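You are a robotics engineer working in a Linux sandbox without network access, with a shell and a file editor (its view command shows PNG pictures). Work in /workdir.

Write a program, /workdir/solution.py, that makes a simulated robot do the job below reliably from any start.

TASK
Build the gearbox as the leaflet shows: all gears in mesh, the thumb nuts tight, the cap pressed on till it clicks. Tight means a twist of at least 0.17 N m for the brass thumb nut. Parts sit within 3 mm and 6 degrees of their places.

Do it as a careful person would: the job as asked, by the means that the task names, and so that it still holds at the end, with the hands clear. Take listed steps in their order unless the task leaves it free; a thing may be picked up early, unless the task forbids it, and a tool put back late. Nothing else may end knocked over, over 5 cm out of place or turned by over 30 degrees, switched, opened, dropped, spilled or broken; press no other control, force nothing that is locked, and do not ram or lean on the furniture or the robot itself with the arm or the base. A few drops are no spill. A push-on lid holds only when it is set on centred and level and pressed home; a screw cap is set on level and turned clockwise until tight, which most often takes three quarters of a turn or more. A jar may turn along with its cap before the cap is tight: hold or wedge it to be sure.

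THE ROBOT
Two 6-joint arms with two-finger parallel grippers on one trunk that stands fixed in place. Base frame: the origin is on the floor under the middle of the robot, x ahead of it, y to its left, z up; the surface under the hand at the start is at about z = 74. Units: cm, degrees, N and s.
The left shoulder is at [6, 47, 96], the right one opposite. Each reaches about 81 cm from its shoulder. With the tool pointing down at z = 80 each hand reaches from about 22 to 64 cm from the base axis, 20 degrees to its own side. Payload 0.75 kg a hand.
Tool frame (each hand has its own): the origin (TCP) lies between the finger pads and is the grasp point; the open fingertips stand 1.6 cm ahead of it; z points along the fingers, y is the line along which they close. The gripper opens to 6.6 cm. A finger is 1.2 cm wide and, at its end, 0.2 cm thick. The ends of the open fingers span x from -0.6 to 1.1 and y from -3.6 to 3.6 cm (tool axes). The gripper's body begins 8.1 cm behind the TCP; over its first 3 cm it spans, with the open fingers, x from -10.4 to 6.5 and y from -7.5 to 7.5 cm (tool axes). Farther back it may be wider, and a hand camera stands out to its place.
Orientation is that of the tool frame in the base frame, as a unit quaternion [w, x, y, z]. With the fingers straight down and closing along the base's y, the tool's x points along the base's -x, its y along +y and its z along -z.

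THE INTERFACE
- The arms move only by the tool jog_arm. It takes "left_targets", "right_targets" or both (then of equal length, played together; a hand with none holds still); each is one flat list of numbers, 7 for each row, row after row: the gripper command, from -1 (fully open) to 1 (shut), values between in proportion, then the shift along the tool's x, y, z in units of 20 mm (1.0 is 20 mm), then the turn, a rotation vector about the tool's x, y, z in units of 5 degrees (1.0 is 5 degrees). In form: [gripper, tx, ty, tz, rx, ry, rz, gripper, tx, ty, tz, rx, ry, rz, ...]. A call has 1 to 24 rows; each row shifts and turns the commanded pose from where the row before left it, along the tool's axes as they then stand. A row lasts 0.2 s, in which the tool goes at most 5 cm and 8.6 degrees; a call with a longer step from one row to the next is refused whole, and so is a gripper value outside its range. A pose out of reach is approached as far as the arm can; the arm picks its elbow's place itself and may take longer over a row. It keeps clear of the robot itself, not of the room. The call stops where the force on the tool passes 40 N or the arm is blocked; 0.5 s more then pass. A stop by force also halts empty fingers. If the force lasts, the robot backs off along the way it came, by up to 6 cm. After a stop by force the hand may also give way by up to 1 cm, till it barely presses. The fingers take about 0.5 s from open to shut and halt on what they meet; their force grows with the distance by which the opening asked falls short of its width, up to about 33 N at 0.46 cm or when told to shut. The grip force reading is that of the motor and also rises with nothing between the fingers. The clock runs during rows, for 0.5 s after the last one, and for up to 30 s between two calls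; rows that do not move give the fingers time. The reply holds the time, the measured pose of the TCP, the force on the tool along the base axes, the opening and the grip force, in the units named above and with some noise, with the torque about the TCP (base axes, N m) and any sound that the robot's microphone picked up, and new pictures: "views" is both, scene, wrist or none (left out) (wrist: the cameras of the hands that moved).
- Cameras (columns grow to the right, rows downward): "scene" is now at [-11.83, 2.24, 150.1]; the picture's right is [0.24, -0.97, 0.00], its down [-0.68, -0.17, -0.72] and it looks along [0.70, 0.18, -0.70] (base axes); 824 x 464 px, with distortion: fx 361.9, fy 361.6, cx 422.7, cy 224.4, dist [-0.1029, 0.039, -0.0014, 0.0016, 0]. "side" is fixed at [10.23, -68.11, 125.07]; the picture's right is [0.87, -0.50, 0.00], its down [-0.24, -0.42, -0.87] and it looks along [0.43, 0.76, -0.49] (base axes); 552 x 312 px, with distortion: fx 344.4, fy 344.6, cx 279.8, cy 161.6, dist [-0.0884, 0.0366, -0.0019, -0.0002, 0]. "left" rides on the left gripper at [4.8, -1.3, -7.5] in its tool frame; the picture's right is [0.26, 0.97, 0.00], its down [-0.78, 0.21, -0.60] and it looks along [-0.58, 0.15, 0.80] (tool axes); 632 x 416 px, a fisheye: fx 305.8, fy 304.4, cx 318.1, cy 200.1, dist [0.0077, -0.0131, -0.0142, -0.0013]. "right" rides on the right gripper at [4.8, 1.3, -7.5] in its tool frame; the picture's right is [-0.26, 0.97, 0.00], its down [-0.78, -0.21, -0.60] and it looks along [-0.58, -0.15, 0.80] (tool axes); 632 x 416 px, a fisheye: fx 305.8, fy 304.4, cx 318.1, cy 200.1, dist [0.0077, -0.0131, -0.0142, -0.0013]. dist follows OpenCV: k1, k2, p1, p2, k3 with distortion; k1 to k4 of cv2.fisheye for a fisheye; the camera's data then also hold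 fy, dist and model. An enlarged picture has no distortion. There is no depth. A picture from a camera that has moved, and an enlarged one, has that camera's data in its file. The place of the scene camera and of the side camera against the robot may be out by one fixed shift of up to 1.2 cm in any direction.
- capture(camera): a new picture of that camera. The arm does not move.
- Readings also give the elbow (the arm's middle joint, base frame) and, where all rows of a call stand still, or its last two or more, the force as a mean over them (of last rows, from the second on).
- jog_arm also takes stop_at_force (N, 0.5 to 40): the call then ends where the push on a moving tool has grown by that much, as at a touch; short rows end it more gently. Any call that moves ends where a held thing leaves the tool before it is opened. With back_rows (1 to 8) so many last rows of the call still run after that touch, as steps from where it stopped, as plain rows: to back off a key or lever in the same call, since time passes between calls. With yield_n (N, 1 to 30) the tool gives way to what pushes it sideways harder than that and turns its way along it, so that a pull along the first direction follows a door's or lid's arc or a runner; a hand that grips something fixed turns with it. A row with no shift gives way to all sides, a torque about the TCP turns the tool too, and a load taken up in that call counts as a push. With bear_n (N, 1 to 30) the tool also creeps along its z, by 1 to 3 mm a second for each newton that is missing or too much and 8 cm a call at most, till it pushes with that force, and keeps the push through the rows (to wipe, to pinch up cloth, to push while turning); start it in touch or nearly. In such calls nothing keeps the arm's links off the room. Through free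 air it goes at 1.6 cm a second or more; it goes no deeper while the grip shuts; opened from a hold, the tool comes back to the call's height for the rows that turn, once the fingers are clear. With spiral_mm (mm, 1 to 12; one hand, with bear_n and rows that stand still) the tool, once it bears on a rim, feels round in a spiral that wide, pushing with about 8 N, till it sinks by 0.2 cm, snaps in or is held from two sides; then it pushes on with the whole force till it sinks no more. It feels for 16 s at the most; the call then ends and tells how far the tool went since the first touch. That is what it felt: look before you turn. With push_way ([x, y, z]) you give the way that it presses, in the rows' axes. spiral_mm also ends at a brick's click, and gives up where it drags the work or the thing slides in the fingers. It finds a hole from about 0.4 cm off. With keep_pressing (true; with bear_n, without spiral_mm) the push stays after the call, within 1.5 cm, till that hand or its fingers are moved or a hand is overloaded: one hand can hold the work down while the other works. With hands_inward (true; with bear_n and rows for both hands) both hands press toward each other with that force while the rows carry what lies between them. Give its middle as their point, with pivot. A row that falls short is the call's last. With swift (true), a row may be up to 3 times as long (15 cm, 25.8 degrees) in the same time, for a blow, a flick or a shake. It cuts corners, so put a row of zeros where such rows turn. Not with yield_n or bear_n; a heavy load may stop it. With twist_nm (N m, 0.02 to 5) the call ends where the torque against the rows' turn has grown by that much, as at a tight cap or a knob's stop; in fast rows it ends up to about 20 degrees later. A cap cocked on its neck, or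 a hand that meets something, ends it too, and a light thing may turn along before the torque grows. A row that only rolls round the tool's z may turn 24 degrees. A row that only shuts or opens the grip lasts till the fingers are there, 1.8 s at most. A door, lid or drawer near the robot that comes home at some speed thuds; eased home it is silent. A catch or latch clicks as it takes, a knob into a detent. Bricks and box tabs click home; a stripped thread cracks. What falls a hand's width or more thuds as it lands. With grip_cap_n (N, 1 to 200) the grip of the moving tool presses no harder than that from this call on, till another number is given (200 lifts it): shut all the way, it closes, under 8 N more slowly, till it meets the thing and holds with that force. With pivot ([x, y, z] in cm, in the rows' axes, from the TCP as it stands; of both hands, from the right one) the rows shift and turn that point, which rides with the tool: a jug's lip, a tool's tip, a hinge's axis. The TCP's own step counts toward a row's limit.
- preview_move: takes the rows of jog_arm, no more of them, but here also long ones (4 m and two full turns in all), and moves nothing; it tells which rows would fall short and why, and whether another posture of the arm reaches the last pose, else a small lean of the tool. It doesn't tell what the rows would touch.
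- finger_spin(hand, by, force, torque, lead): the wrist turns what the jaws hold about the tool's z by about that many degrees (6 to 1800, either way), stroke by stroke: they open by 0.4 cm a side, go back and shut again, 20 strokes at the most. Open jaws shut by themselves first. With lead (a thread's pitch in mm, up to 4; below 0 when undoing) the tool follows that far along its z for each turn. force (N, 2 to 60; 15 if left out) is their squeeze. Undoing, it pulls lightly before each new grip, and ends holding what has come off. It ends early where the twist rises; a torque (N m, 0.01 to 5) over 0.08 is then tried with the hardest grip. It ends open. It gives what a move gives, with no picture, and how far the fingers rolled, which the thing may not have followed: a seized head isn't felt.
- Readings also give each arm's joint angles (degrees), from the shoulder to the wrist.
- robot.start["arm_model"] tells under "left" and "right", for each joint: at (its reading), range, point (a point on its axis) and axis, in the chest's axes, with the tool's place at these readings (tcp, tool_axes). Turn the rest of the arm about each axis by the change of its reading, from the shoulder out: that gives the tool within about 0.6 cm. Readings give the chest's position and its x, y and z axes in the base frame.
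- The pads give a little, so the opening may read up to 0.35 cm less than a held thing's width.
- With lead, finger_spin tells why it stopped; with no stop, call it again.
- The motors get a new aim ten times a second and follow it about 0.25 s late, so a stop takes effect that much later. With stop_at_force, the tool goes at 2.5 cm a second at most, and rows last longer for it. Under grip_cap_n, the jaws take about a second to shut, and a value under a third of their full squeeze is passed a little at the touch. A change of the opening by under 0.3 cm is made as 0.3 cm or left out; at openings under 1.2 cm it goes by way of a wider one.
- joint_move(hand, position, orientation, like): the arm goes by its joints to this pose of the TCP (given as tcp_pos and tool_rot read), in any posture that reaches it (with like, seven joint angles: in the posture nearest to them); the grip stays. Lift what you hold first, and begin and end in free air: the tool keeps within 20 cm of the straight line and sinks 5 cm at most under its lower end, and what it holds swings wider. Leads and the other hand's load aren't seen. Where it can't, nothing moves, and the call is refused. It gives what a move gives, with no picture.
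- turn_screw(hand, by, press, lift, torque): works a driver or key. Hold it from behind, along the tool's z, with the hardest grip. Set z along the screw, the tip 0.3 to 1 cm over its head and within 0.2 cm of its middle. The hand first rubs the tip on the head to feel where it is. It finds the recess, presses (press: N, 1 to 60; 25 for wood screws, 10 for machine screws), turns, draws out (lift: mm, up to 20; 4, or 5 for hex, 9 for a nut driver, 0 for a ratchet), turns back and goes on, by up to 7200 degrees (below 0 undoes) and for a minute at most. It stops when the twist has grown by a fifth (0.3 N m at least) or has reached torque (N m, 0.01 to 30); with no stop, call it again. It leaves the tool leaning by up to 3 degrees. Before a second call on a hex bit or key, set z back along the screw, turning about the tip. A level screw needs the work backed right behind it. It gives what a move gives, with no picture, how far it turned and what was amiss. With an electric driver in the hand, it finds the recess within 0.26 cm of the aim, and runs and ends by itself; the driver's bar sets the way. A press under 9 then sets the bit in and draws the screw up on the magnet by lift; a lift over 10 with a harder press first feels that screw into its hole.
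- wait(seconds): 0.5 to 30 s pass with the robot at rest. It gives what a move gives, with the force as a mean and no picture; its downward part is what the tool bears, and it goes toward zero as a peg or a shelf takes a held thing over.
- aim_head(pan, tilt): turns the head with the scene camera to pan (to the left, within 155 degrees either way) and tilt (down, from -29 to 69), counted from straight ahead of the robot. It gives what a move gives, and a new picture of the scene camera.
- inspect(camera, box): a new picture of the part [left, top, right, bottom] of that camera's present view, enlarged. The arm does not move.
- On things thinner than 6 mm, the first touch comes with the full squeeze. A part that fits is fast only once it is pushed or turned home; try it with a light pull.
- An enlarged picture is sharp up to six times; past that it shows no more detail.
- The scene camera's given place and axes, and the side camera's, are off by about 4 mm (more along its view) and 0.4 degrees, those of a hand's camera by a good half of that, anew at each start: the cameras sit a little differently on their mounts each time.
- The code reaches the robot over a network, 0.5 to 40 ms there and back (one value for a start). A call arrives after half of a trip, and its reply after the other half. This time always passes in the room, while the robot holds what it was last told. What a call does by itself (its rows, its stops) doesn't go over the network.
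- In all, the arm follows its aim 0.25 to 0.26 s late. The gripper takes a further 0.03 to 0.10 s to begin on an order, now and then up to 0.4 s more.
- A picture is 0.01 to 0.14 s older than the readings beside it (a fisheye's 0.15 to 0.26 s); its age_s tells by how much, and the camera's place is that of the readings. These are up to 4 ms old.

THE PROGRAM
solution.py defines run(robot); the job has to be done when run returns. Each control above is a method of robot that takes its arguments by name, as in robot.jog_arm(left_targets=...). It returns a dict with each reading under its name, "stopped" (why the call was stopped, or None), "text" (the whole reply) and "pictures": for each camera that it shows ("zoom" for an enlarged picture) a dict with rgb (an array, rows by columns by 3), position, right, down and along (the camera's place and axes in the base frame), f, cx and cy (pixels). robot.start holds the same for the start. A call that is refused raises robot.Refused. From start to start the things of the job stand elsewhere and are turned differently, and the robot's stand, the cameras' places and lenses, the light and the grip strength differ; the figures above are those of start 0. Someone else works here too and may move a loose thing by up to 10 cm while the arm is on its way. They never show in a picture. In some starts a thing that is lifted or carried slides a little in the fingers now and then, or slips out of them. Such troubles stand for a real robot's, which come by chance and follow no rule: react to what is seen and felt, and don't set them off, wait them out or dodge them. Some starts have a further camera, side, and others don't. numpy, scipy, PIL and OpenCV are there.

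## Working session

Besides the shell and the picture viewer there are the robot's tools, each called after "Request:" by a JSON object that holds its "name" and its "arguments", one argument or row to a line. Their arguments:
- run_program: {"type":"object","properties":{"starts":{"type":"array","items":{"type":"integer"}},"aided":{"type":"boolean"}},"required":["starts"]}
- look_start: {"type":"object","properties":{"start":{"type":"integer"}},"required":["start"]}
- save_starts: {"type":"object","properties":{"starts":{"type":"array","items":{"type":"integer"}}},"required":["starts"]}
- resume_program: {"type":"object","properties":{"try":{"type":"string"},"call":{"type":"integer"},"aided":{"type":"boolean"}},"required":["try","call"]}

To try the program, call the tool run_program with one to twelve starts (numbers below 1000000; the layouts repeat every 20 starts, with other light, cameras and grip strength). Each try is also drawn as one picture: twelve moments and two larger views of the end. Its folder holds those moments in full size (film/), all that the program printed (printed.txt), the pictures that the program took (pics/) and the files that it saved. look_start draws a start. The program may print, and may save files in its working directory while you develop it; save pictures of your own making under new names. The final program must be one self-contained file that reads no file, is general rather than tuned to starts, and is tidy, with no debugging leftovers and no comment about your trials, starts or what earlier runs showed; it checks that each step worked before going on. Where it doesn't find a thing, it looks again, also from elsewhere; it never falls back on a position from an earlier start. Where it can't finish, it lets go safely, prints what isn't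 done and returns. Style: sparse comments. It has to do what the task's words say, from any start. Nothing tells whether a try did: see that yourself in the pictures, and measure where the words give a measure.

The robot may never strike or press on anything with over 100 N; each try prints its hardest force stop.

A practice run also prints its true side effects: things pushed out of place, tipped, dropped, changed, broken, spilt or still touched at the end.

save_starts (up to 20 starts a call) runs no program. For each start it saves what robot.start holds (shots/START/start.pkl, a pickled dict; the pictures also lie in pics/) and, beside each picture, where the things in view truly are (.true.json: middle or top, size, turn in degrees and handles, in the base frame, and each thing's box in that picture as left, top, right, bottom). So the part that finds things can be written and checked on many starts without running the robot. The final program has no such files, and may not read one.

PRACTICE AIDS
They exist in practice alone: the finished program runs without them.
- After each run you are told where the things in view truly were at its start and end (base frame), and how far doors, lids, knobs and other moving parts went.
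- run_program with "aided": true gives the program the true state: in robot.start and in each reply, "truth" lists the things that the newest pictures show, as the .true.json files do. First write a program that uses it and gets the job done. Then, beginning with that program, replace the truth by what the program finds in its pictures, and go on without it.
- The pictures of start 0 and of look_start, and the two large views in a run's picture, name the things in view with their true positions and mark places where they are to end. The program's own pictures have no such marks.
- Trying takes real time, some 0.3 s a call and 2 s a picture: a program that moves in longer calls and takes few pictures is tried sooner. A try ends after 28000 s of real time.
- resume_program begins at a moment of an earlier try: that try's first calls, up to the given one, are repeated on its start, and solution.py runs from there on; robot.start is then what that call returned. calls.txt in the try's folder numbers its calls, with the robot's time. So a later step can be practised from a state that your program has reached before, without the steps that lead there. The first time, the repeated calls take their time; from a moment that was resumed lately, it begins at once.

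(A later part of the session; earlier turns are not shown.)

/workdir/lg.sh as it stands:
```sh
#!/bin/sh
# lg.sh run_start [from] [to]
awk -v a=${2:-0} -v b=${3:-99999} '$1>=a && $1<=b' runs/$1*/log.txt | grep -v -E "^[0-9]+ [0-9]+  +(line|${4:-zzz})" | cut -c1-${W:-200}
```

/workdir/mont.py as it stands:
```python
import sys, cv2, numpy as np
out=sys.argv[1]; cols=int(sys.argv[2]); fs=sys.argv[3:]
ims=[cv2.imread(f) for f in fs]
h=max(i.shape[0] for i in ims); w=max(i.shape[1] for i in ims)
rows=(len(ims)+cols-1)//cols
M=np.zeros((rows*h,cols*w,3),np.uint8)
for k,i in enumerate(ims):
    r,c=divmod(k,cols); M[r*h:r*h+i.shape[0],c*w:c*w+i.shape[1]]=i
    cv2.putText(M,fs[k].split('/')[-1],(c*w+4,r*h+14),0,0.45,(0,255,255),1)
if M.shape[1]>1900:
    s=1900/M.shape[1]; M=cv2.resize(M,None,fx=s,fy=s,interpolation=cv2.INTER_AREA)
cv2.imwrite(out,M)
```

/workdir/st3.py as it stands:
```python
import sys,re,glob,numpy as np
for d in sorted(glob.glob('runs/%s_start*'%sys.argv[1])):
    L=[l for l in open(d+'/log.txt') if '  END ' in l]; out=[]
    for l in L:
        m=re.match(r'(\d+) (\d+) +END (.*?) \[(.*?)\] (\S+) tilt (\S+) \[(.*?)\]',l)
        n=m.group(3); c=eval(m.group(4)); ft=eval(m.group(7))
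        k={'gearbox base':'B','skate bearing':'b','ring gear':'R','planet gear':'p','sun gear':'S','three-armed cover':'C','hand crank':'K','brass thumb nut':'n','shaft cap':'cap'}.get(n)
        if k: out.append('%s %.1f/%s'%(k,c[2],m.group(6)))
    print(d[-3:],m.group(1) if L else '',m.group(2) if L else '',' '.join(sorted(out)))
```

Request:
{"name": "run_program", "arguments": {
  "starts": [139,140,141,142,143,144,145,153,155,156,157,158],
  "aided": true
}}

```text
start 139: the program ran to its end; ended at 1907 s after 1516 calls; force stops 0; side effects: none; picture: runs/040_start139/film.png
truly, at the start (base frame, cm): gearbox base middle [55.5, -2.6, 76.9], turned -90.0 degrees; skate bearing middle [42.5, -13.8, 75.5], turned -87.0 degrees; skate bearing middle [42.8, -19.2, 75.5], turned -87.0 degrees; skate bearing middle [43.1, -24.6, 75.5], turned -87.0 degrees; skate bearing middle [43.5, -30.0, 75.5], turned -87.0 degrees; ring gear middle [56.5, 16.6, 74.6], turned -160.0 degrees; planet gear middle [40.3, 22.4, 75.1], turned 110.0 degrees; planet gear middle [39.7, -7.1, 75.1], turned 94.0 degrees; planet gear middle [37.3, 5.5, 75.1], turned -68.0 degrees; sun gear middle [39.0, -1.2, 77.6], turned 175.0 degrees; three-armed cover middle [55.0, -27.7, 75.1], turned 33.0 degrees; hand crank middle [43.3, 8.7, 75.7], turned -87.0 degrees; brass thumb nut middle [64.5, -15.2, 74.8], turned 28.0 degrees; brass thumb nut middle [53.4, -16.7, 74.8], turned -26.0 degrees; brass thumb nut middle [58.8, -16.4, 74.8], turned -12.0 degrees; shaft cap middle [37.7, 14.5, 74.7], turned -130.0 degrees
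truly, at the end (base frame, cm): gearbox base middle [41.8, 1.7, 76.9], turned -109.0 degrees; skate bearing middle [38.6, -2.1, 75.7], turned -18.0 degrees; skate bearing middle [44.8, -0.8, 75.7], turned -47.0 degrees; skate bearing middle [40.6, 3.9, 75.7], turned -37.0 degrees; skate bearing middle [41.3, 0.3, 75.7], turned -32.0 degrees; ring gear middle [41.3, 0.3, 75.8], turned 174.0 degrees; planet gear middle [44.7, -0.8, 76.5], turned 124.0 degrees; planet gear middle [38.7, -2.1, 76.5], turned 126.0 degrees; planet gear middle [40.6, 3.9, 76.5], turned -24.0 degrees; sun gear middle [41.4, 0.3, 78.9], turned 92.0 degrees; three-armed cover middle [42.3, 1.2, 77.6], turned 132.0 degrees; hand crank middle [43.6, -0.8, 82.2], turned -28.0 degrees; brass thumb nut middle [44.5, 3.1, 79.5], turned -34.0 degrees; brass thumb nut middle [42.2, -3.8, 79.5], turned -4.0 degrees; brass thumb nut middle [37.4, 1.7, 79.5], turned -4.0 degrees; shaft cap middle [41.6, 0.3, 82.4], turned -123.0 degrees
setback: the planet is not where it was
setback: the sun has turned in the fingers
nut tightened to 0.28 N m
nut tightened to 0.27 N m
setback: the nut is not tight
setback: the arm fell short
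setback: the arm fell short
setback: the arm fell short
setback: the nut is not tight
nut tightened to 0.26 N m
the gearbox is built

start 140: the program ran to its end; ended at 1308 s after 1047 calls; force stops 0; side effects: none; picture: runs/040_start140/film.png
truly, at the start (base frame, cm): gearbox base middle [52.5, 2.8, 76.9], turned -104.0 degrees; skate bearing middle [29.9, -6.8, 75.5], turned -71.0 degrees; skate bearing middle [31.7, -11.9, 75.5], turned -71.0 degrees; skate bearing middle [33.5, -17.0, 75.5], turned -71.0 degrees; skate bearing middle [35.3, -22.1, 75.5], turned -71.0 degrees; ring gear middle [53.2, 27.1, 74.6], turned 171.0 degrees; planet gear middle [30.5, 26.7, 75.1], turned -82.0 degrees; planet gear middle [37.0, 27.5, 75.1], turned -81.0 degrees; planet gear middle [32.6, 5.6, 75.1], turned -35.0 degrees; sun gear middle [40.6, 20.7, 77.6], turned -95.0 degrees; three-armed cover middle [50.9, -17.4, 75.1], turned 94.0 degrees; hand crank middle [31.3, 18.1, 75.7], turned 144.0 degrees; brass thumb nut middle [39.9, 11.8, 74.8], turned -129.0 degrees; brass thumb nut middle [32.6, -27.4, 74.8], turned -22.0 degrees; brass thumb nut middle [41.7, -15.5, 74.8], turned 31.0 degrees; shaft cap middle [47.5, -26.7, 74.7], turned -155.0 degrees
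truly, at the end (base frame, cm): gearbox base middle [34.9, 3.8, 76.9], turned -96.0 degrees; skate bearing middle [32.6, -0.5, 75.7], turned -31.0 degrees; skate bearing middle [38.3, 2.0, 75.6], turned -63.0 degrees; skate bearing middle [33.3, 5.6, 75.7], turned -49.0 degrees; skate bearing middle [34.8, 2.4, 75.6], turned 28.0 degrees; ring gear middle [34.7, 2.4, 75.8], turned 120.0 degrees; planet gear middle [38.3, 2.0, 76.4], turned -121.0 degrees; planet gear middle [33.3, 5.7, 76.5], turned -60.0 degrees; planet gear middle [32.6, -0.5, 76.5], turned -92.0 degrees; sun gear middle [34.8, 2.4, 78.9], turned -87.0 degrees; three-armed cover middle [35.6, 3.4, 77.6], turned 144.0 degrees; hand crank middle [32.7, 3.4, 82.3], turned 153.0 degrees; brass thumb nut middle [30.6, 2.8, 79.5], turned -123.0 degrees; brass thumb nut middle [37.2, 5.8, 79.5], turned -54.0 degrees; brass thumb nut middle [36.5, -1.5, 79.5], turned 64.0 degrees; shaft cap middle [34.8, 2.4, 82.4], turned -109.0 degrees
nut tightened to 0.32 N m
setback: the nut is not where it was
nut tightened to 0.28 N m
nut tightened to 0.30 N m
the gearbox is built

start 141: the program ran to its end; ended at 1368 s after 1062 calls; force stops 0; side effects: none; picture: runs/040_start141/film.png
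truly, at the start (base frame, cm): gearbox base middle [52.4, -5.0, 76.9], turned -83.0 degrees; skate bearing middle [35.1, -16.5, 75.5], turned -96.0 degrees; skate bearing middle [34.6, -21.8, 75.5], turned -96.0 degrees; skate bearing middle [34.0, -27.2, 75.5], turned -96.0 degrees; skate bearing middle [33.5, -32.6, 75.5], turned -96.0 degrees; ring gear middle [51.8, 16.7, 74.6], turned -106.0 degrees; planet gear middle [31.8, 1.3, 75.1], turned -70.0 degrees; planet gear middle [30.3, -6.3, 75.1], turned -10.0 degrees; planet gear middle [37.6, -7.2, 75.1], turned 24.0 degrees; sun gear middle [37.8, 18.5, 77.6], turned -90.0 degrees; three-armed cover middle [52.2, -29.8, 75.1], turned -89.0 degrees; hand crank middle [38.4, 3.8, 75.7], turned -103.0 degrees; brass thumb nut middle [44.0, -19.8, 74.8], turned -115.0 degrees; brass thumb nut middle [42.4, -36.7, 74.8], turned 113.0 degrees; brass thumb nut middle [42.8, -31.9, 74.8], turned -18.0 degrees; shaft cap middle [36.1, 11.0, 74.7], turned 23.0 degrees
truly, at the end (base frame, cm): gearbox base middle [34.5, 0.0, 76.9], turned -85.0 degrees; skate bearing middle [32.5, 1.5, 75.7], turned -89.0 degrees; skate bearing middle [33.1, -4.7, 75.7], turned -149.0 degrees; skate bearing middle [38.2, -1.1, 75.7], turned -57.0 degrees; skate bearing middle [34.6, -1.4, 75.7], turned -63.0 degrees; ring gear middle [34.5, -1.4, 75.8], turned -100.0 degrees; planet gear middle [33.1, -4.6, 76.5], turned -145.0 degrees; planet gear middle [38.2, -1.1, 76.5], turned -26.0 degrees; planet gear middle [32.5, 1.5, 76.5], turned 5.0 degrees; sun gear middle [34.7, -1.5, 78.9], turned -99.0 degrees; three-armed cover middle [33.3, -1.5, 77.6], turned -85.0 degrees; hand crank middle [36.5, -3.0, 82.2], turned -39.0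 degrees; brass thumb nut middle [30.4, -1.8, 79.5], turned -125.0 degrees; brass thumb nut middle [36.4, 2.4, 79.5], turned -174.0 degrees; brass thumb nut middle [37.0, -4.9, 79.5], turned 13.0 degrees; shaft cap middle [34.7, -1.6, 82.4], turned 74.0 degrees
nut tightened to 0.28 N m
nut tightened to 0.26 N m
nut tightened to 0.28 N m
the gearbox is built

start 142: the program ran to its end; ended at 1655 s after 1425 calls; force stops 0; side effects: none; picture: runs/040_start142/film.png
truly, at the start (base frame, cm): gearbox base middle [50.5, 3.9, 76.9], turned -90.0 degrees; skate bearing middle [29.7, -7.0, 75.5], turned -91.0 degrees; skate bearing middle [29.7, -12.4, 75.5], turned -91.0 degrees; skate bearing middle [29.6, -17.8, 75.5], turned -91.0 degrees; skate bearing middle [29.5, -23.2, 75.5], turned -91.0 degrees; ring gear middle [52.6, 22.8, 74.6], turned -77.0 degrees; planet gear middle [35.9, 27.5, 75.1], turned -89.0 degrees; planet gear middle [31.9, 13.0, 75.1], turned -108.0 degrees; planet gear middle [37.6, 5.2, 75.1], turned -151.0 degrees; sun gear middle [39.5, 20.3, 77.6], turned -107.0 degrees; three-armed cover middle [49.5, -16.6, 75.1], turned 175.0 degrees; hand crank middle [38.8, -3.1, 75.7], turned -74.0 degrees; brass thumb nut middle [39.7, -11.5, 74.8], turned -20.0 degrees; brass thumb nut middle [60.7, -23.6, 74.8], turned 109.0 degrees; brass thumb nut middle [38.2, -23.0, 74.8], turned -137.0 degrees; shaft cap middle [61.5, -15.0, 74.7], turned 53.0 degrees
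truly, at the end (base frame, cm): gearbox base middle [40.8, 2.0, 76.9], turned -89.0 degrees; skate bearing middle [39.1, -2.6, 75.6], turned -165.0 degrees; skate bearing middle [39.0, 3.7, 75.7], turned -133.0 degrees; skate bearing middle [44.5, 0.6, 75.7], turned -20.0 degrees; skate bearing middle [40.9, 0.6, 75.7], turned -149.0 degrees; ring gear middle [40.8, 0.6, 75.8], turned -76.0 degrees; planet gear middle [44.4, 0.6, 76.5], turned -93.0 degrees; planet gear middle [39.1, 3.6, 76.5], turned -123.0 degrees; planet gear middle [39.1, -2.6, 76.4], turned 143.0 degrees; sun gear middle [40.9, 0.5, 78.9], turned -100.0 degrees; three-armed cover middle [41.5, 1.7, 77.6], turned 151.0 degrees; hand crank middle [31.6, 1.3, 75.7], turned -89.0 degrees; brass thumb nut middle [36.7, 0.5, 79.5], turned -37.0 degrees; brass thumb nut middle [42.9, 4.2, 79.5], turned 121.0 degrees; brass thumb nut middle [43.0, -3.0, 79.5], turned -122.0 degrees; shaft cap middle [61.5, -15.0, 74.7], turned 53.0 degrees
setback: stopped in row 7 (left hand): the held thing left the tool; the commanded pose is now the measured one
setback: the planet has turned in the fingers
nut tightened to 0.25 N m
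nut tightened to 0.23 N m
nut tightened to 0.25 N m
setback: the fingers do not get down
setback: the fingers do not get down
setback: the fingers do not get down
setback: the fingers do not get down
setback: the fingers do not get down
setback: the fingers do not get down
setback: the fingers do not get down
setback: the fingers do not get down
not done (it failed again and again): crank, cap

start 143: the program ran to its end; ended at 1327 s after 1050 calls; force stops 0; side effects: none; picture: runs/040_start143/film.png
truly, at the start (base frame, cm): gearbox base middle [51.7, 2.3, 76.9], turned -88.0 degrees; skate bearing middle [30.5, -7.6, 75.5], turned -80.0 degrees; skate bearing middle [31.5, -12.9, 75.5], turned -80.0 degrees; skate bearing middle [32.4, -18.3, 75.5], turned -80.0 degrees; skate bearing middle [33.4, -23.6, 75.5], turned -80.0 degrees; ring gear middle [52.8, 20.0, 74.6], turned -89.0 degrees; planet gear middle [40.8, 28.3, 75.1], turned 59.0 degrees; planet gear middle [57.7, 32.7, 75.1], turned -105.0 degrees; planet gear middle [33.3, 13.9, 75.1], turned 77.0 degrees; sun gear middle [34.9, 3.2, 77.6], turned 131.0 degrees; three-armed cover middle [53.5, -17.1, 75.1], turned -81.0 degrees; hand crank middle [40.0, 12.6, 75.7], turned -94.0 degrees; brass thumb nut middle [41.1, -13.7, 74.8], turned 34.0 degrees; brass thumb nut middle [40.2, -20.8, 74.8], turned 165.0 degrees; brass thumb nut middle [36.6, -28.4, 74.8], turned -178.0 degrees; shaft cap middle [40.6, -5.5, 74.7], turned -166.0 degrees
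truly, at the end (base frame, cm): gearbox base middle [39.2, 3.3, 76.9], turned -82.0 degrees; skate bearing middle [38.0, -1.4, 75.7], turned -148.0 degrees; skate bearing middle [37.2, 4.8, 75.7], turned -112.0 degrees; skate bearing middle [43.0, 2.5, 75.7], turned -86.0 degrees; skate bearing middle [39.4, 1.9, 75.7], turned -116.0 degrees; ring gear middle [39.4, 2.0, 75.8], turned -163.0 degrees; planet gear middle [43.0, 2.4, 76.5], turned -11.0 degrees; planet gear middle [38.1, -1.4, 76.5], turned -130.0 degrees; planet gear middle [37.2, 4.8, 76.5], turned 140.0 degrees; sun gear middle [39.5, 1.9, 78.9], turned 132.0 degrees; three-armed cover middle [38.1, 1.7, 77.6], turned -82.0 degrees; hand crank middle [41.1, 0.1, 82.3], turned -48.0 degrees; brass thumb nut middle [35.2, 1.4, 79.5], turned 22.0 degrees; brass thumb nut middle [42.0, -1.4, 79.5], turned -161.0 degrees; brass thumb nut middle [41.0, 5.9, 79.5], turned 123.0 degrees; shaft cap middle [39.5, 1.8, 82.4], turned -168.0 degrees
nut tightened to 0.28 N m
nut tightened to 0.32 N m
nut tightened to 0.30 N m
the gearbox is built

start 144: the program ran to its end; ended at 1389 s after 1125 calls; force stops 0; side effects: none; picture: runs/040_start144/film.png
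truly, at the start (base frame, cm): gearbox base middle [55.5, -1.4, 76.9], turned -91.0 degrees; skate bearing middle [34.9, -12.5, 75.5], turned -83.0 degrees; skate bearing middle [35.6, -17.9, 75.5], turned -83.0 degrees; skate bearing middle [36.3, -23.2, 75.5], turned -83.0 degrees; skate bearing middle [37.0, -28.6, 75.5], turned -83.0 degrees; ring gear middle [57.2, 20.0, 74.6], turned -108.0 degrees; planet gear middle [36.8, 21.6, 75.1], turned -73.0 degrees; planet gear middle [38.3, 14.9, 75.1], turned -85.0 degrees; planet gear middle [38.1, -4.1, 75.1], turned 145.0 degrees; sun gear middle [43.9, 21.6, 77.6], turned -87.0 degrees; three-armed cover middle [53.0, -22.6, 75.1], turned -86.0 degrees; hand crank middle [44.8, 6.6, 75.7], turned -97.0 degrees; brass thumb nut middle [64.3, -15.1, 74.8], turned 166.0 degrees; brass thumb nut middle [48.2, -33.1, 74.8], turned -46.0 degrees; brass thumb nut middle [42.6, -15.0, 74.8], turned -172.0 degrees; shaft cap middle [43.6, -27.0, 74.7], turned 154.0 degrees
truly, at the end (base frame, cm): gearbox base middle [40.5, 2.8, 76.9], turned -112.0 degrees; skate bearing middle [37.2, -0.7, 75.7], turned -18.0 degrees; skate bearing middle [43.3, 0.2, 75.7], turned -105.0 degrees; skate bearing middle [40.0, 1.5, 75.6], turned 2.0 degrees; skate bearing middle [39.5, 5.1, 75.7], turned -24.0 degrees; ring gear middle [39.9, 1.5, 75.8], turned -124.0 degrees; planet gear middle [43.3, 0.2, 76.5], turned -74.0 degrees; planet gear middle [39.5, 5.1, 76.5], turned -42.0 degrees; planet gear middle [37.1, -0.7, 76.5], turned 137.0 degrees; sun gear middle [40.0, 1.5, 78.9], turned -106.0 degrees; three-armed cover middle [40.2, 0.2, 77.6], turned 8.0 degrees; hand crank middle [38.5, 3.2, 82.3], turned 133.0 degrees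; brass thumb nut middle [36.1, 3.1, 79.5], turned 171.0 degrees; brass thumb nut middle [43.3, 4.1, 79.5], turned -58.0 degrees; brass thumb nut middle [40.6, -2.6, 79.5], turned -168.0 degrees; shaft cap middle [40.1, 1.5, 82.4], turned 152.0 degrees
nut tightened to 0.22 N m
nut tightened to 0.28 N m
nut tightened to 0.27 N m
the gearbox is built

start 145: the program ran to its end; ended at 1641 s after 1259 calls; force stops 0; side effects: none; picture: runs/040_start145/film.png
truly, at the start (base frame, cm): gearbox base middle [46.5, 4.8, 76.9], turned -79.0 degrees; skate bearing middle [28.3, 2.7, 75.5], turned -100.0 degrees; skate bearing middle [27.3, -2.6, 75.5], turned -100.0 degrees; skate bearing middle [26.4, -7.9, 75.5], turned -100.0 degrees; skate bearing middle [25.4, -13.2, 75.5], turned -100.0 degrees; ring gear middle [49.1, 29.8, 74.6], turned 5.0 degrees; planet gear middle [27.0, 32.9, 75.1], turned -46.0 degrees; planet gear middle [26.5, 25.7, 75.1], turned -102.0 degrees; planet gear middle [26.7, 18.5, 75.1], turned -90.0 degrees; sun gear middle [35.4, 31.1, 77.6], turned 40.0 degrees; three-armed cover middle [43.0, -15.1, 75.1], turned 26.0 degrees; hand crank middle [34.3, 17.7, 75.7], turned -92.0 degrees; brass thumb nut middle [52.5, 18.7, 74.8], turned -65.0 degrees; brass thumb nut middle [28.8, 9.0, 74.8], turned 90.0 degrees; brass thumb nut middle [34.0, 10.5, 74.8], turned -117.0 degrees; shaft cap middle [54.3, -9.7, 74.7], turned 152.0 degrees
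truly, at the end (base frame, cm): gearbox base middle [38.5, 0.8, 76.9], turned -69.0 degrees; skate bearing middle [38.5, -4.1, 75.7], turned -126.0 degrees; skate bearing middle [36.2, 1.7, 75.7], turned -127.0 degrees; skate bearing middle [42.4, 0.8, 75.6], turned -65.0 degrees; skate bearing middle [39.0, -0.5, 75.7], turned 160.0 degrees; ring gear middle [39.1, -0.4, 75.8], turned -53.0 degrees; planet gear middle [38.5, -4.0, 76.5], turned 83.0 degrees; planet gear middle [42.4, 0.8, 76.4], turned -36.0 degrees; planet gear middle [36.2, 1.7, 76.5], turned -160.0 degrees; sun gear middle [39.0, -0.6, 78.9], turned 36.0 degrees; three-armed cover middle [40.1, -1.4, 77.6], turned 51.0 degrees; hand crank middle [34.3, 17.7, 75.7], turned -92.0 degrees; brass thumb nut middle [52.5, 18.7, 74.8], turned -65.0 degrees; brass thumb nut middle [39.7, 3.6, 79.5], turned 67.0 degrees; brass thumb nut middle [35.1, -2.0, 79.5], turned -83.0 degrees; shaft cap middle [54.3, -9.7, 74.7], turned 152.0 degrees
nut tightened to 0.22 N m
setback: the nut is not tight
setback: the nut is not tight
setback: the nut is not tight
setback: the nut is not tight
setback: the nut is not tight
setback: stopped in row 1 (right hand): the held thing left the tool; the commanded pose is now the measured one
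setback: the nut is not tight
setback: the nut is not tight
not done (it failed again and again): nut, nut, crank, cap

start 153: the program ran to its end; ended at 1394 s after 1138 calls; force stops 0; side effects: none; picture: runs/040_start153/film.png
truly, at the start (base frame, cm): gearbox base middle [53.2, 8.0, 76.9], turned -81.0 degrees; skate bearing middle [29.3, -3.8, 75.5], turned -90.0 degrees; skate bearing middle [29.3, -9.2, 75.5], turned -90.0 degrees; skate bearing middle [29.2, -14.6, 75.5], turned -90.0 degrees; skate bearing middle [29.2, -20.0, 75.5], turned -90.0 degrees; ring gear middle [52.9, 25.9, 74.6], turned -89.0 degrees; planet gear middle [31.9, 31.2, 75.1], turned -86.0 degrees; planet gear middle [54.9, 37.2, 75.1], turned -22.0 degrees; planet gear middle [32.5, 23.3, 75.1], turned 107.0 degrees; sun gear middle [42.2, 28.9, 77.6], turned -82.0 degrees; three-armed cover middle [55.0, -12.1, 75.1], turned 10.0 degrees; hand crank middle [33.5, 13.7, 75.7], turned -73.0 degrees; brass thumb nut middle [36.5, -1.6, 74.8], turned -99.0 degrees; brass thumb nut middle [44.4, -20.5, 74.8], turned -172.0 degrees; brass thumb nut middle [37.3, -7.9, 74.8], turned 51.0 degrees; shaft cap middle [39.4, 12.0, 74.7], turned -112.0 degrees
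truly, at the end (base frame, cm): gearbox base middle [39.2, -0.3, 76.9], turned -75.0 degrees; skate bearing middle [38.6, -5.1, 75.7], turned -121.0 degrees; skate bearing middle [37.1, 0.9, 75.7], turned -90.0 degrees; skate bearing middle [43.1, -0.8, 75.7], turned -90.0 degrees; skate bearing middle [39.6, -1.7, 75.6], turned -121.0 degrees; ring gear middle [39.6, -1.7, 75.8], turned -175.0 degrees; planet gear middle [43.1, -0.8, 76.5], turned -149.0 degrees; planet gear middle [38.7, -5.1, 76.5], turned -59.0 degrees; planet gear middle [37.1, 0.9, 76.5], turned 91.0 degrees; sun gear middle [39.7, -1.7, 78.9], turned -106.0 degrees; three-armed cover middle [40.6, -2.6, 77.6], turned 45.0 degrees; hand crank middle [41.3, -3.4, 82.3], turned -46.0 degrees; brass thumb nut middle [35.5, -2.7, 79.5], turned -146.0 degrees; brass thumb nut middle [42.5, -4.7, 79.5], turned -132.0 degrees; brass thumb nut middle [40.7, 2.4, 79.5], turned 156.0 degrees; shaft cap middle [39.7, -1.8, 82.4], turned -128.0 degrees
nut tightened to 0.27 N m
nut tightened to 0.30 N m
nut tightened to 0.26 N m
the gearbox is built

start 155: the program ran to its end; ended at 1428 s after 1175 calls; force stops 0; side effects: none; picture: runs/040_start155/film.png
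truly, at the start (base frame, cm): gearbox base middle [53.3, -7.3, 76.9], turned -82.0 degrees; skate bearing middle [38.4, -21.1, 75.5], turned -117.0 degrees; skate bearing middle [35.9, -25.9, 75.5], turned -117.0 degrees; skate bearing middle [33.5, -30.7, 75.5], turned -117.0 degrees; skate bearing middle [31.0, -35.5, 75.5], turned -117.0 degrees; ring gear middle [51.3, 10.9, 74.6], turned -92.0 degrees; planet gear middle [38.5, -11.8, 75.1], turned 73.0 degrees; planet gear middle [30.5, 3.0, 75.1], turned 102.0 degrees; planet gear middle [32.1, 12.5, 75.1], turned 84.0 degrees; sun gear middle [39.2, 6.7, 77.6], turned 31.0 degrees; three-armed cover middle [52.9, -24.8, 75.1], turned 5.0 degrees; hand crank middle [55.7, 22.4, 75.7], turned 10.0 degrees; brass thumb nut middle [35.3, -2.9, 74.8], turned 33.0 degrees; brass thumb nut middle [31.2, -8.0, 74.8], turned 69.0 degrees; brass thumb nut middle [48.4, -38.2, 74.8], turned -1.0 degrees; shaft cap middle [32.3, -16.2, 74.7], turned 4.0 degrees
truly, at the end (base frame, cm): gearbox base middle [35.0, -0.5, 76.9], turned -89.0 degrees; skate bearing middle [33.1, 1.2, 75.7], turned -117.0 degrees; skate bearing middle [38.6, -1.8, 75.7], turned -69.0 degrees; skate bearing middle [35.0, -1.9, 75.6], turned -86.0 degrees; skate bearing middle [33.2, -5.0, 75.7], turned -147.0 degrees; ring gear middle [35.0, -1.8, 75.8], turned -157.0 degrees; planet gear middle [33.3, -5.0, 76.5], turned 23.0 degrees; planet gear middle [38.6, -1.8, 76.5], turned 114.0 degrees; planet gear middle [33.1, 1.2, 76.5], turned 144.0 degrees; sun gear middle [35.0, -1.9, 78.9], turned 24.0 degrees; three-armed cover middle [35.7, -2.9, 77.6], turned 31.0 degrees; hand crank middle [55.7, 22.4, 75.7], turned 10.0 degrees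; brass thumb nut middle [37.1, -5.5, 79.5], turned 45.0 degrees; brass thumb nut middle [30.8, -1.9, 79.5], turned 26.0 degrees; brass thumb nut middle [39.8, 1.6, 77.2], turned 152.0 degrees; shaft cap middle [32.3, -16.2, 74.7], turned 4.0 degrees
setback: the planet is not where it was
nut tightened to 0.27 N m
nut tightened to 0.27 N m
setback: the nut is not on its seat
setback: the fingers missed
setback: the fingers missed
setback: the nut is not on its seat
setback: the fingers missed
setback: the fingers missed
setback: the fingers missed
setback: the fingers missed
not done (it failed again and again): nut, crank, cap

start 156: the program ran to its end; ended at 1422 s after 1131 calls; force stops 0; side effects: none; picture: runs/040_start156/film.png
truly, at the start (base frame, cm): gearbox base middle [53.6, 2.3, 76.9], turned -92.0 degrees; skate bearing middle [30.8, -4.2, 75.5], turned -80.0 degrees; skate bearing middle [31.7, -9.5, 75.5], turned -80.0 degrees; skate bearing middle [32.6, -14.8, 75.5], turned -80.0 degrees; skate bearing middle [33.6, -20.1, 75.5], turned -80.0 degrees; ring gear middle [51.0, 21.0, 74.6], turned -90.0 degrees; planet gear middle [29.9, 26.2, 75.1], turned -91.0 degrees; planet gear middle [41.3, -0.1, 75.1], turned -160.0 degrees; planet gear middle [32.6, 8.9, 75.1], turned 114.0 degrees; sun gear middle [50.7, 33.4, 77.6], turned -167.0 degrees; three-armed cover middle [54.2, -22.7, 75.1], turned 28.0 degrees; hand crank middle [40.0, 10.7, 75.7], turned -105.0 degrees; brass thumb nut middle [59.0, -9.9, 74.8], turned -13.0 degrees; brass thumb nut middle [54.7, -11.7, 74.8], turned 83.0 degrees; brass thumb nut middle [40.0, -20.9, 74.8], turned 18.0 degrees; shaft cap middle [41.4, -10.3, 74.7], turned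 -51.0 degrees
truly, at the end (base frame, cm): gearbox base middle [39.7, 1.0, 76.9], turned -81.0 degrees; skate bearing middle [38.6, -3.8, 75.7], turned -100.0 degrees; skate bearing middle [37.6, 2.4, 75.7], turned -85.0 degrees; skate bearing middle [43.5, 0.2, 75.6], turned -12.0 degrees; skate bearing middle [39.9, -0.4, 75.6], turned -54.0 degrees; ring gear middle [39.9, -0.4, 75.8], turned -162.0 degrees; planet gear middle [43.5, 0.2, 76.4], turned -69.0 degrees; planet gear middle [38.6, -3.8, 76.5], turned -160.0 degrees; planet gear middle [37.7, 2.4, 76.5], turned 111.0 degrees; sun gear middle [39.9, -0.4, 78.9], turned 133.0 degrees; three-armed cover middle [40.8, -1.4, 77.6], turned 39.0 degrees; hand crank middle [41.5, -2.1, 82.3], turned -47.0 degrees; brass thumb nut middle [41.4, 3.5, 79.5], turned 24.0 degrees; brass thumb nut middle [35.8, -1.1, 79.5], turned 87.0 degrees; brass thumb nut middle [42.6, -3.7, 79.5], turned 37.0 degrees; shaft cap middle [39.9, -0.4, 82.4], turned -9.0 degrees
setback: the planet is not where it was
nut tightened to 0.27 N m
nut tightened to 0.31 N m
nut tightened to 0.26 N m
the gearbox is built

start 157: the program ran to its end; ended at 1536 s after 1242 calls; force stops 0; side effects: none; picture: runs/040_start157/film.png
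truly, at the start (base frame, cm): gearbox base middle [50.5, -7.6, 76.9], turned -90.0 degrees; skate bearing middle [30.1, -19.9, 75.5], turned -89.0 degrees; skate bearing middle [30.3, -25.3, 75.5], turned -89.0 degrees; skate bearing middle [30.4, -30.7, 75.5], turned -89.0 degrees; skate bearing middle [30.5, -36.1, 75.5], turned -89.0 degrees; ring gear middle [52.4, 11.7, 74.6], turned -101.0 degrees; planet gear middle [31.7, 10.1, 75.1], turned -110.0 degrees; planet gear middle [31.1, -9.3, 75.1], turned 58.0 degrees; planet gear middle [39.9, 8.8, 75.1], turned -55.0 degrees; sun gear middle [39.8, 18.9, 77.6], turned 15.0 degrees; three-armed cover middle [55.1, -32.3, 75.1], turned 10.0 degrees; hand crank middle [38.0, -4.6, 75.7], turned -85.0 degrees; brass thumb nut middle [37.7, -17.3, 74.8], turned 82.0 degrees; brass thumb nut middle [55.6, -22.8, 74.8], turned 152.0 degrees; brass thumb nut middle [42.4, -23.8, 74.8], turned -84.0 degrees; shaft cap middle [46.6, -22.2, 74.7], turned 60.0 degrees
truly, at the end (base frame, cm): gearbox base middle [35.4, 0.7, 76.9], turned -106.0 degrees; skate bearing middle [38.5, -1.6, 75.7], turned -74.0 degrees; skate bearing middle [32.5, -3.2, 75.6], turned -27.0 degrees; skate bearing middle [34.1, 2.8, 75.7], turned -120.0 degrees; skate bearing middle [35.0, -0.7, 75.6], turned -73.0 degrees; ring gear middle [35.0, -0.7, 75.8], turned -123.0 degrees; planet gear middle [34.1, 2.8, 76.5], turned -84.0 degrees; planet gear middle [38.5, -1.6, 76.5], turned 65.0 degrees; planet gear middle [32.5, -3.2, 76.4], turned -54.0 degrees; sun gear middle [35.1, -0.6, 78.9], turned -21.0 degrees; three-armed cover middle [36.0, 0.3, 77.6], turned 134.0 degrees; hand crank middle [33.3, -2.1, 82.3], turned -141.0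 degrees; brass thumb nut middle [36.1, -4.7, 79.5], turned 91.0 degrees; brass thumb nut middle [38.0, 2.3, 79.5], turned 175.0 degrees; brass thumb nut middle [31.0, 0.5, 79.5], turned -128.0 degrees; shaft cap middle [35.1, -0.6, 82.4], turned 70.0 degrees
nut tightened to 0.30 N m
nut tightened to 0.26 N m
setback: the nut is not where it was
setback: the fingers lost the nut
nut tightened to 0.27 N m
the gearbox is built

start 158: the program ran to its end; ended at 937 s after 950 calls; force stops 0; side effects: none; picture: runs/040_start158/film.png
truly, at the start (base frame, cm): gearbox base middle [52.2, 1.0, 76.9], turned -2.0 degrees; skate bearing middle [29.5, -2.2, 75.5], turned -82.0 degrees; skate bearing middle [30.2, -7.6, 75.5], turned -82.0 degrees; skate bearing middle [31.0, -12.9, 75.5], turned -82.0 degrees; skate bearing middle [31.7, -18.3, 75.5], turned -82.0 degrees; ring gear middle [52.0, 28.5, 74.6], turned -139.0 degrees; planet gear middle [36.6, 28.9, 75.1], turned 101.0 degrees; planet gear middle [32.8, 20.1, 75.1], turned -177.0 degrees; planet gear middle [32.6, 6.9, 75.1], turned 53.0 degrees; sun gear middle [39.2, 22.0, 77.6], turned -90.0 degrees; three-armed cover middle [52.3, -20.6, 75.1], turned -68.0 degrees; hand crank middle [39.7, 12.6, 75.7], turned -80.0 degrees; brass thumb nut middle [49.7, -9.6, 74.8], turned 4.0 degrees; brass thumb nut middle [40.1, -18.6, 74.8], turned -74.0 degrees; brass thumb nut middle [38.0, -23.9, 74.8], turned -95.0 degrees; shaft cap middle [38.5, 4.8, 74.7], turned -5.0 degrees
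truly, at the end (base frame, cm): gearbox base middle [40.0, 2.2, 76.9], turned 0.0 degrees; skate bearing middle [38.2, 0.4, 75.7], turned -40.0 degrees; skate bearing middle [41.4, 5.8, 75.7], turned -4.0 degrees; skate bearing middle [44.5, 0.3, 75.7], turned -121.0 degrees; skate bearing middle [41.4, 2.2, 75.7], turned -91.0 degrees; ring gear middle [41.3, 2.1, 75.8], turned -135.0 degrees; planet gear middle [44.5, 0.3, 76.5], turned 118.0 degrees; planet gear middle [38.3, 0.4, 76.5], turned -177.0 degrees; planet gear middle [41.4, 5.7, 76.5], turned 120.0 degrees; sun gear middle [46.2, 16.4, 75.9], turned -120.0 degrees; three-armed cover middle [52.3, -20.6, 75.1], turned -68.0 degrees; hand crank middle [46.2, 15.8, 75.7], turned 22.0 degrees; brass thumb nut middle [49.7, -9.6, 74.8], turned 4.0 degrees; brass thumb nut middle [40.1, -18.6, 74.8], turned -74.0 degrees; brass thumb nut middle [38.0, -23.9, 74.8], turned -95.0 degrees; shaft cap middle [35.4, 14.0, 74.7], turned 10.0 degrees
setback: the sun has turned in the fingers
setback: the sun has turned in the fingers
setback: no sun is to be seen
setback: no sun is to be seen
setback: no sun is to be seen
setback: no sun is to be seen
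setback: no sun is to be seen
setback: no sun is to be seen
not done (it failed again and again): sun, cover, nut, nut, nut, crank, cap
```

```bash
cd /workdir; python st3.py 040; for s in 142 145 155 158; do echo "== $s"; grep -E "SETBACK" runs/040_start$s/log.txt | cut -c1-60 | tr '\n' ';'; echo; done
```

```text
139 1516 1907 B 76.9/0 C 77.6/0 K 82.2/4 R 75.8/0 S 78.9/2 b 75.7/1 b 75.7/1 b 75.7/1 b 75.7/2 cap 82.4/2 n 79.5/0 n 79.5/0 n 79.5/0 p 76.5/1 p 76.5/1 p 76.5/2
140 1047 1308 B 76.9/0 C 77.6/0 K 82.3/2 R 75.8/0 S 78.9/0 b 75.6/0 b 75.6/0 b 75.7/1 b 75.7/1 cap 82.4/0 n 79.5/0 n 79.5/0 n 79.5/0 p 76.4/0 p 76.5/1 p 76.5/1
141 1062 1368 B 76.9/0 C 77.6/0 K 82.2/3 R 75.8/0 S 78.9/2 b 75.7/0 b 75.7/1 b 75.7/1 b 75.7/3 cap 82.4/2 n 79.5/0 n 79.5/0 n 79.5/0 p 76.5/0 p 76.5/1 p 76.5/3
142 1425 1655 B 76.9/0 C 77.6/0 K 75.7/0 R 75.8/0 S 78.9/1 b 75.6/0 b 75.7/1 b 75.7/1 b 75.7/2 cap 74.7/0 n 79.5/0 n 79.5/0 n 79.5/0 p 76.4/0 p 76.5/1 p 76.5/2
143 1050 1327 B 76.9/0 C 77.6/0 K 82.3/3 R 75.8/0 S 78.9/2 b 75.7/1 b 75.7/1 b 75.7/1 b 75.7/1 cap 82.4/2 n 79.5/0 n 79.5/0 n 79.5/0 p 76.5/1 p 76.5/1 p 76.5/1
144 1125 1389 B 76.9/0 C 77.6/0 K 82.3/1 R 75.8/0 S 78.9/0 b 75.6/0 b 75.7/1 b 75.7/2 b 75.7/3 cap 82.4/0 n 79.5/0 n 79.5/0 n 79.5/0 p 76.5/1 p 76.5/2 p 76.5/3
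145 1259 1641 B 76.9/0 C 77.6/0 K 75.7/0 R 75.8/0 S 78.9/0 b 75.6/0 b 75.7/0 b 75.7/0 b 75.7/0 cap 74.7/0 n 74.8/0 n 79.5/0 n 79.5/0 p 76.4/0 p 76.5/0 p 76.5/0
153 1138 1394 B 76.9/0 C 77.6/0 K 82.3/3 R 75.8/0 S 78.9/1 b 75.6/0 b 75.7/0 b 75.7/0 b 75.7/1 cap 82.4/1 n 79.5/0 n 79.5/0 n 79.5/0 p 76.5/0 p 76.5/0 p 76.5/1
155 1175 1428 B 76.9/0 C 77.6/0 K 75.7/0 R 75.8/0 S 78.9/0 b 75.6/0 b 75.7/0 b 75.7/1 b 75.7/4 cap 74.7/0 n 77.2/180 n 79.5/0 n 79.5/0 p 76.5/0 p 76.5/1 p 76.5/4
156 1131 1422 B 76.9/0 C 77.6/0 K 82.3/2 R 75.8/0 S 78.9/0 b 75.6/0 b 75.6/0 b 75.7/1 b 75.7/2 cap 82.4/0 n 79.5/0 n 79.5/0 n 79.5/0 p 76.4/0 p 76.5/1 p 76.5/2
157 1242 1536 B 76.9/0 C 77.6/0 K 82.3/1 R 75.8/0 S 78.9/0 b 75.6/0 b 75.6/0 b 75.7/1 b 75.7/1 cap 82.4/0 n 79.5/0 n 79.5/0 n 79.5/0 p 76.4/0 p 76.5/1 p 76.5/1
158 950 937 B 76.9/0 C 75.1/0 K 75.7/0 R 75.8/0 S 75.9/93 b 75.7/1 b 75.7/2 b 75.7/4 b 75.7/4 cap 74.7/0 n 74.8/0 n 74.8/0 n 74.8/0 p 76.5/1 p 76.5/2 p 76.5/4
== 142
62 76 SETBACK stopped in row 7 (left hand): the held thing l;638 626 SETBACK the planet has turned in the fingers;1195 1389 SETBACK the fingers do not get down;1229 1426 SETBACK the fingers do not get down;1263 1464 SETBACK the fingers do not get down;1302 1505 SETBACK the fingers do not get down;1328 1538 SETBACK the fingers do not get down;1354 1571 SETBACK the fingers do not get down;1387 1609 SETBACK the fingers do not get down;1419 1646 SETBACK the fingers do not get down;
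== 145
801 971 SETBACK the nut is not tight;866 1062 SETBACK the nut is not tight;934 1162 SETBACK the nut is not tight;1001 1258 SETBACK the nut is not tight;1063 1350 SETBACK the nut is not tight;1120 1432 SETBACK stopped in row 1 (right hand): the held th;1190 1535 SETBACK the nut is not tight;1253 1628 SETBACK the nut is not tight;
== 155
537 559 SETBACK the planet is not where it was;1010 1192 SETBACK the nut is not on its seat;1035 1230 SETBACK the fingers missed;1056 1260 SETBACK the fingers missed;1074 1287 SETBACK the nut is not on its seat;1097 1322 SETBACK the fingers missed;1122 1356 SETBACK the fingers missed;1145 1387 SETBACK the fingers missed;1168 1418 SETBACK the fingers missed;
== 158
672 680 SETBACK the sun has turned in the fingers;758 762 SETBACK the sun has turned in the fingers;797 798 SETBACK no sun is to be seen;827 824 SETBACK no sun is to be seen;857 851 SETBACK no sun is to be seen;887 877 SETBACK no sun is to be seen;917 903 SETBACK no sun is to be seen;947 929 SETBACK no sun is to be seen;
```

```bash
cd /workdir && ./lg.sh 040_start142 1165 1230 "travel" | cut -c1-170; echo; ./lg.sh 040_start145 700 870 "travel|lower" | grep -v -E "TRUE (skate|plan)" | cut -c1-200 | grep -v stroke
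```

```text
1168 1359  twist 0.05 [0.   0.14 0.25 0.25 0.21 0.23 0.09] 2.25 26.3 [42.25  4.56 81.22] [2.0, 0.8, 13.4]
1176 1370  base 0.53 [ 0.11  0.08 -0.29]
1176 1370  measure nut 0.55 [-0.01 -0.02  0.01 -0.13  0.43 -0.  ]
1176 1370   TRUE brass thumb nut [36.5, 0.8, 79.5] -38.0 tilt 0 [78.7, 80.3]
1176 1370   TRUE brass thumb nut [42.8, 4.4, 79.5] 120.0 tilt 0 [78.7, 80.3]
1176 1370   TRUE brass thumb nut [42.8, -2.9, 79.5] -123.0 tilt 0 [78.7, 80.3]
1176 1370  place nut [-3.62  2.1   4.71] 0.45
1179 1374  base 0.55 [ 0.01 -0.    0.02]
1181 1376  shaft 0.54 [-0.05 -0.09  0.01 -0.39 -0.7   5.75]
1181 1376 plan crank 4.59
1181 1376 RELAY crank [27.95  9.26] 5.11
1181 1376 PICK crank [31.09  3.88 74.12] cost 4.53 left lean 14.0 stretch 45.72 39.5
1184 1380  spot crank 0.68 [ 0.09 -0.03  0.03  0.   -0.01 -0.25]
1195 1389  dip [ 3.13 -5.9  11.59]
1195 1389 SETBACK the fingers do not get down
1207 1398  find_base 0.52 0.52 [-0.11 -0.04  0.01  0.01 -0.   -0.15] [-0.11 -0.04  0.01  0.01 -0.01 -0.21]
1207 1398 survey [('crank', [31.1, 3.9]), ('cap', [61.2, -14.6])]
1210 1409  base 0.54 [-0.01 -0.02  0.1 ]
1212 1412  shaft 0.49 [ 0.02 -0.01  0.01 -0.68 -0.4  59.7 ]
1212 1412 plan crank 4.65
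1212 1412 RELAY crank [27.96  9.26] 5.17
1212 1412 PICK crank [31.09  3.88 74.13] cost 4.59 left lean 14.0 stretch 45.73 39.52
1215 1416  spot crank 0.67 [ 0.1  -0.01  0.04  0.   -0.02  0.06]
1229 1426  dip [ 1.5  -5.96  9.8 ]
1229 1426 SETBACK the fingers do not get down

705 790  base 0.43 [ 0.04  0.02 -0.06]
705 790  measure nut 0.52 [ 0.02  0.05  0.65 -2.72  1.1   0.05]
705 790   TRUE brass thumb nut [40.5, 4.0, 79.5] 59.0 tilt 0 [78.7, 80.3]
705 790   TRUE brass thumb nut [35.1, -1.0, 80.1] -70.0 tilt 0 [79.3, 80.9]
705 790  place nut [-0.05 -4.18  5.35] 2.94
705 790 STEADY 4.83 right (65, 160) [42.87  3.76 76.65] 46.0 [57.66 55.36  9.03]
709 817  base 0.53 [ 0.01  0.04 -0.2 ]
715 823  dip [-0.06  1.25  0.89]
716 825  gap 2.26 [-0.26  1.2  -0.13]
723 836  dip [ 0.03 -0.73  0.61]
778 948   STOPPED jog_arm stopped in row 9 (right hand): the torque grew by the amount asked; the commanded pose is now the measured one
793 960  twist 0.02 [0.   0.03 0.09 0.18 0.11 0.22 0.26 0.27] 2.26 23.2 [34.88 -0.72 81.28] [-4.7, 0.6, 18.0]
801 971  base 0.52 [-0.04  0.26 -1.06]
801 971  measure nut 0.66 [-0.    0.05  0.17 -1.48  0.48  0.  ]
801 971   TRUE brass thumb nut [40.5, 4.2, 79.5] 58.0 tilt 0 [78.7, 80.3]
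801 971   TRUE brass thumb nut [35.1, -0.7, 79.5] -90.0 tilt 0 [78.7, 80.3]
801 971  place nut [-0.05 -4.2   4.87] 1.56
801 971 SETBACK the nut is not tight
813 982  find_base 0.54 0.54 [-0.06  0.06  0.   -0.02 -0.02 -0.49] [-0.06  0.06  0.   -0.02 -0.02 -0.49]
813 982 survey [('crank', [34.0, 19.8]), ('cap', [54.1, -9.8]), ('nut', [52.2, 18.6])]
816 993  base 0.55 [ 0.03  0.04 -0.23]
816 993  measure nut 0.61 [-0.01  0.04  0.05 -0.64  0.12  0.  ]
816 993   TRUE brass thumb nut [40.5, 4.2, 79.5] 58.0 tilt 0 [78.7, 80.3]
816 993   TRUE brass thumb nut [35.1, -0.7, 79.5] -90.0 tilt 0 [78.7, 80.3]
816 993  place nut [-0.04 -4.21  4.75] 0.65
818 995  base 0.55 [0.01 0.   0.  ]
818 995  measure nut 0.62 [-0.01  0.05  0.06 -0.54  0.04 -0.  ]
818 995   TRUE brass thumb nut [40.5, 4.2, 79.5] 58.0 tilt 0 [78.7, 80.3]
818 995   TRUE brass thumb nut [35.1, -0.7, 79.5] -90.0 tilt 0 [78.7, 80.3]
818 995  place nut [-0.05 -4.21  4.76] 0.54
818 995 STEADY 5.59 right (41, 160) [43.6   3.7  76.73] 54.0 [66.5  59.28 88.21]
821 1011  base 0.46 [-0.06 -0.03  0.17]
828 1020  dip [-0.59  0.48 -0.76]
829 1021  gap 2.29 [-0.49  0.68 -0.84]
842 1037  dip [-1.15 -0.51  1.15]
848 1043   STOPPED jog_arm stopped in row 3 (right hand): the torque grew by the amount asked; the commanded pose is now the measured one
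858 1052  twist 0.01 [0.   0.27 0.32] 2.26 23.1 [34.73 -0.61 80.83] [2.9, -2.1, 12.1]
866 1062  base 0.57 [-0.1   0.07 -0.48]
866 1062  measure nut 0.68 [-0.01  0.05  0.2  -1.41  0.28  0.  ]
866 1062   TRUE brass thumb nut [40.4, 4.2, 79.5] 57.0 tilt 0 [78.7, 80.3]
866 1062   TRUE brass thumb nut [35.0, -0.6, 79.5] -94.0 tilt 0 [78.7, 80.3]
866 1062  place nut [-0.05 -4.21  4.9 ] 1.44
866 1062 SETBACK the nut is not tight
```

```bash
cd /workdir && ./lg.sh 040_start142 1181 1196 "zzz" | cut -c1-150; grep -E "line" runs/040_start142/log.txt | awk '$1>1184 && $1<1196' | cut -c1-80; grep -E "RELAY|station|DRAG" runs/040_start142/log.txt | cut -c1-170; ls runs/040_start142/film; python mont.py v/a.png 2 runs/040_start142/s/1184_spot.jpg $(ls runs/040_start142/pics/*.png | tail -1) runs/040_start142/film/$(ls runs/040_start142/film | tail -2 | head -1) runs/040_start142/film/$(ls runs/040_start142/film | tail -4 | head -1)
```

```text
1181 1376  shaft 0.54 [-0.05 -0.09  0.01 -0.39 -0.7   5.75]
1181 1376 plan crank 4.59
1181 1376 RELAY crank [27.95  9.26] 5.11
1181 1376 PICK crank [31.09  3.88 74.12] cost 4.53 left lean 14.0 stretch 45.72 39.5
1181 1376  travel left [31.09  3.98 80.5 ] level 84.5
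1184 1380  spot crank 0.68 [ 0.09 -0.03  0.03  0.   -0.01 -0.25]
1195 1389  dip [ 3.13 -5.9  11.59]
1195 1389 SETBACK the fingers do not get down
1185 1382    line [-0.4  1.4] 14.1
1186 1382    line [-0.71  2.12] 14.1
1187 1383    line [-0.95  2.63] 14.1
1188 1384    line [-0.78  2.12] 13.1
1189 1385    line [-0.87  2.21] 12.9
1190 1385    line [0.13 1.18] 12.5
48 53 station [(np.float64(16.6), [40.0, 0.0]), (np.float64(17.7), [39.0, 1.0]), (np.float64(17.8), [40.0, -1.0])]
48 53 RELAY crank [27.95  5.26] 1.59
75 86 station [(np.float64(16.0), [41.0, 0.0]), (np.float64(16.6), [40.0, 0.0]), (np.float64(17.6), [39.0, 1.0])]
75 86 RELAY planet [30. 22.] 1.15
106 118 station [(np.float64(13.8), [41.0, 0.0]), (np.float64(14.4), [40.0, 0.0]), (np.float64(15.4), [39.0, 1.0])]
106 118 DRAG 0.94 left lean 20.0 width 1.29 [-9.11 -2.91  0.  ]
134 150 station [(np.float64(13.4), [41.0, 0.0]), (np.float64(13.9), [40.0, 0.0]), (np.float64(14.7), [40.0, -1.0])]
134 150 DRAG 0.59 right lean 14.0 width 1.29 [-2.36 -0.5   0.  ]
156 177 station [(np.float64(11.8), [40.3, 0.5]), (np.float64(12.9), [39.0, 1.0]), (np.float64(13.6), [40.0, 0.0])]
1181 1376 RELAY crank [27.95  9.26] 5.11
1212 1412 RELAY crank [27.96  9.26] 5.17
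1246 1449 RELAY crank [27.96  9.26] 5.22
1280 1487 RELAY crank [27.95  9.26] 4.98
1319 1529 RELAY crank [27.95  9.26] 5.52
1345 1562 RELAY crank [27.94  9.26] 5.52
1371 1595 RELAY crank [27.94  9.26] 5.22
1404 1633 RELAY crank [27.94  9.26] 5.54
00_0s.png
01_52s.png
02_127s.png
03_199s.png
04_301s.png
05_564s.png
06_682s.png
07_946s.png
08_1165s.png
09_1398s.png
10_1618s.png
11_1655s.png
```

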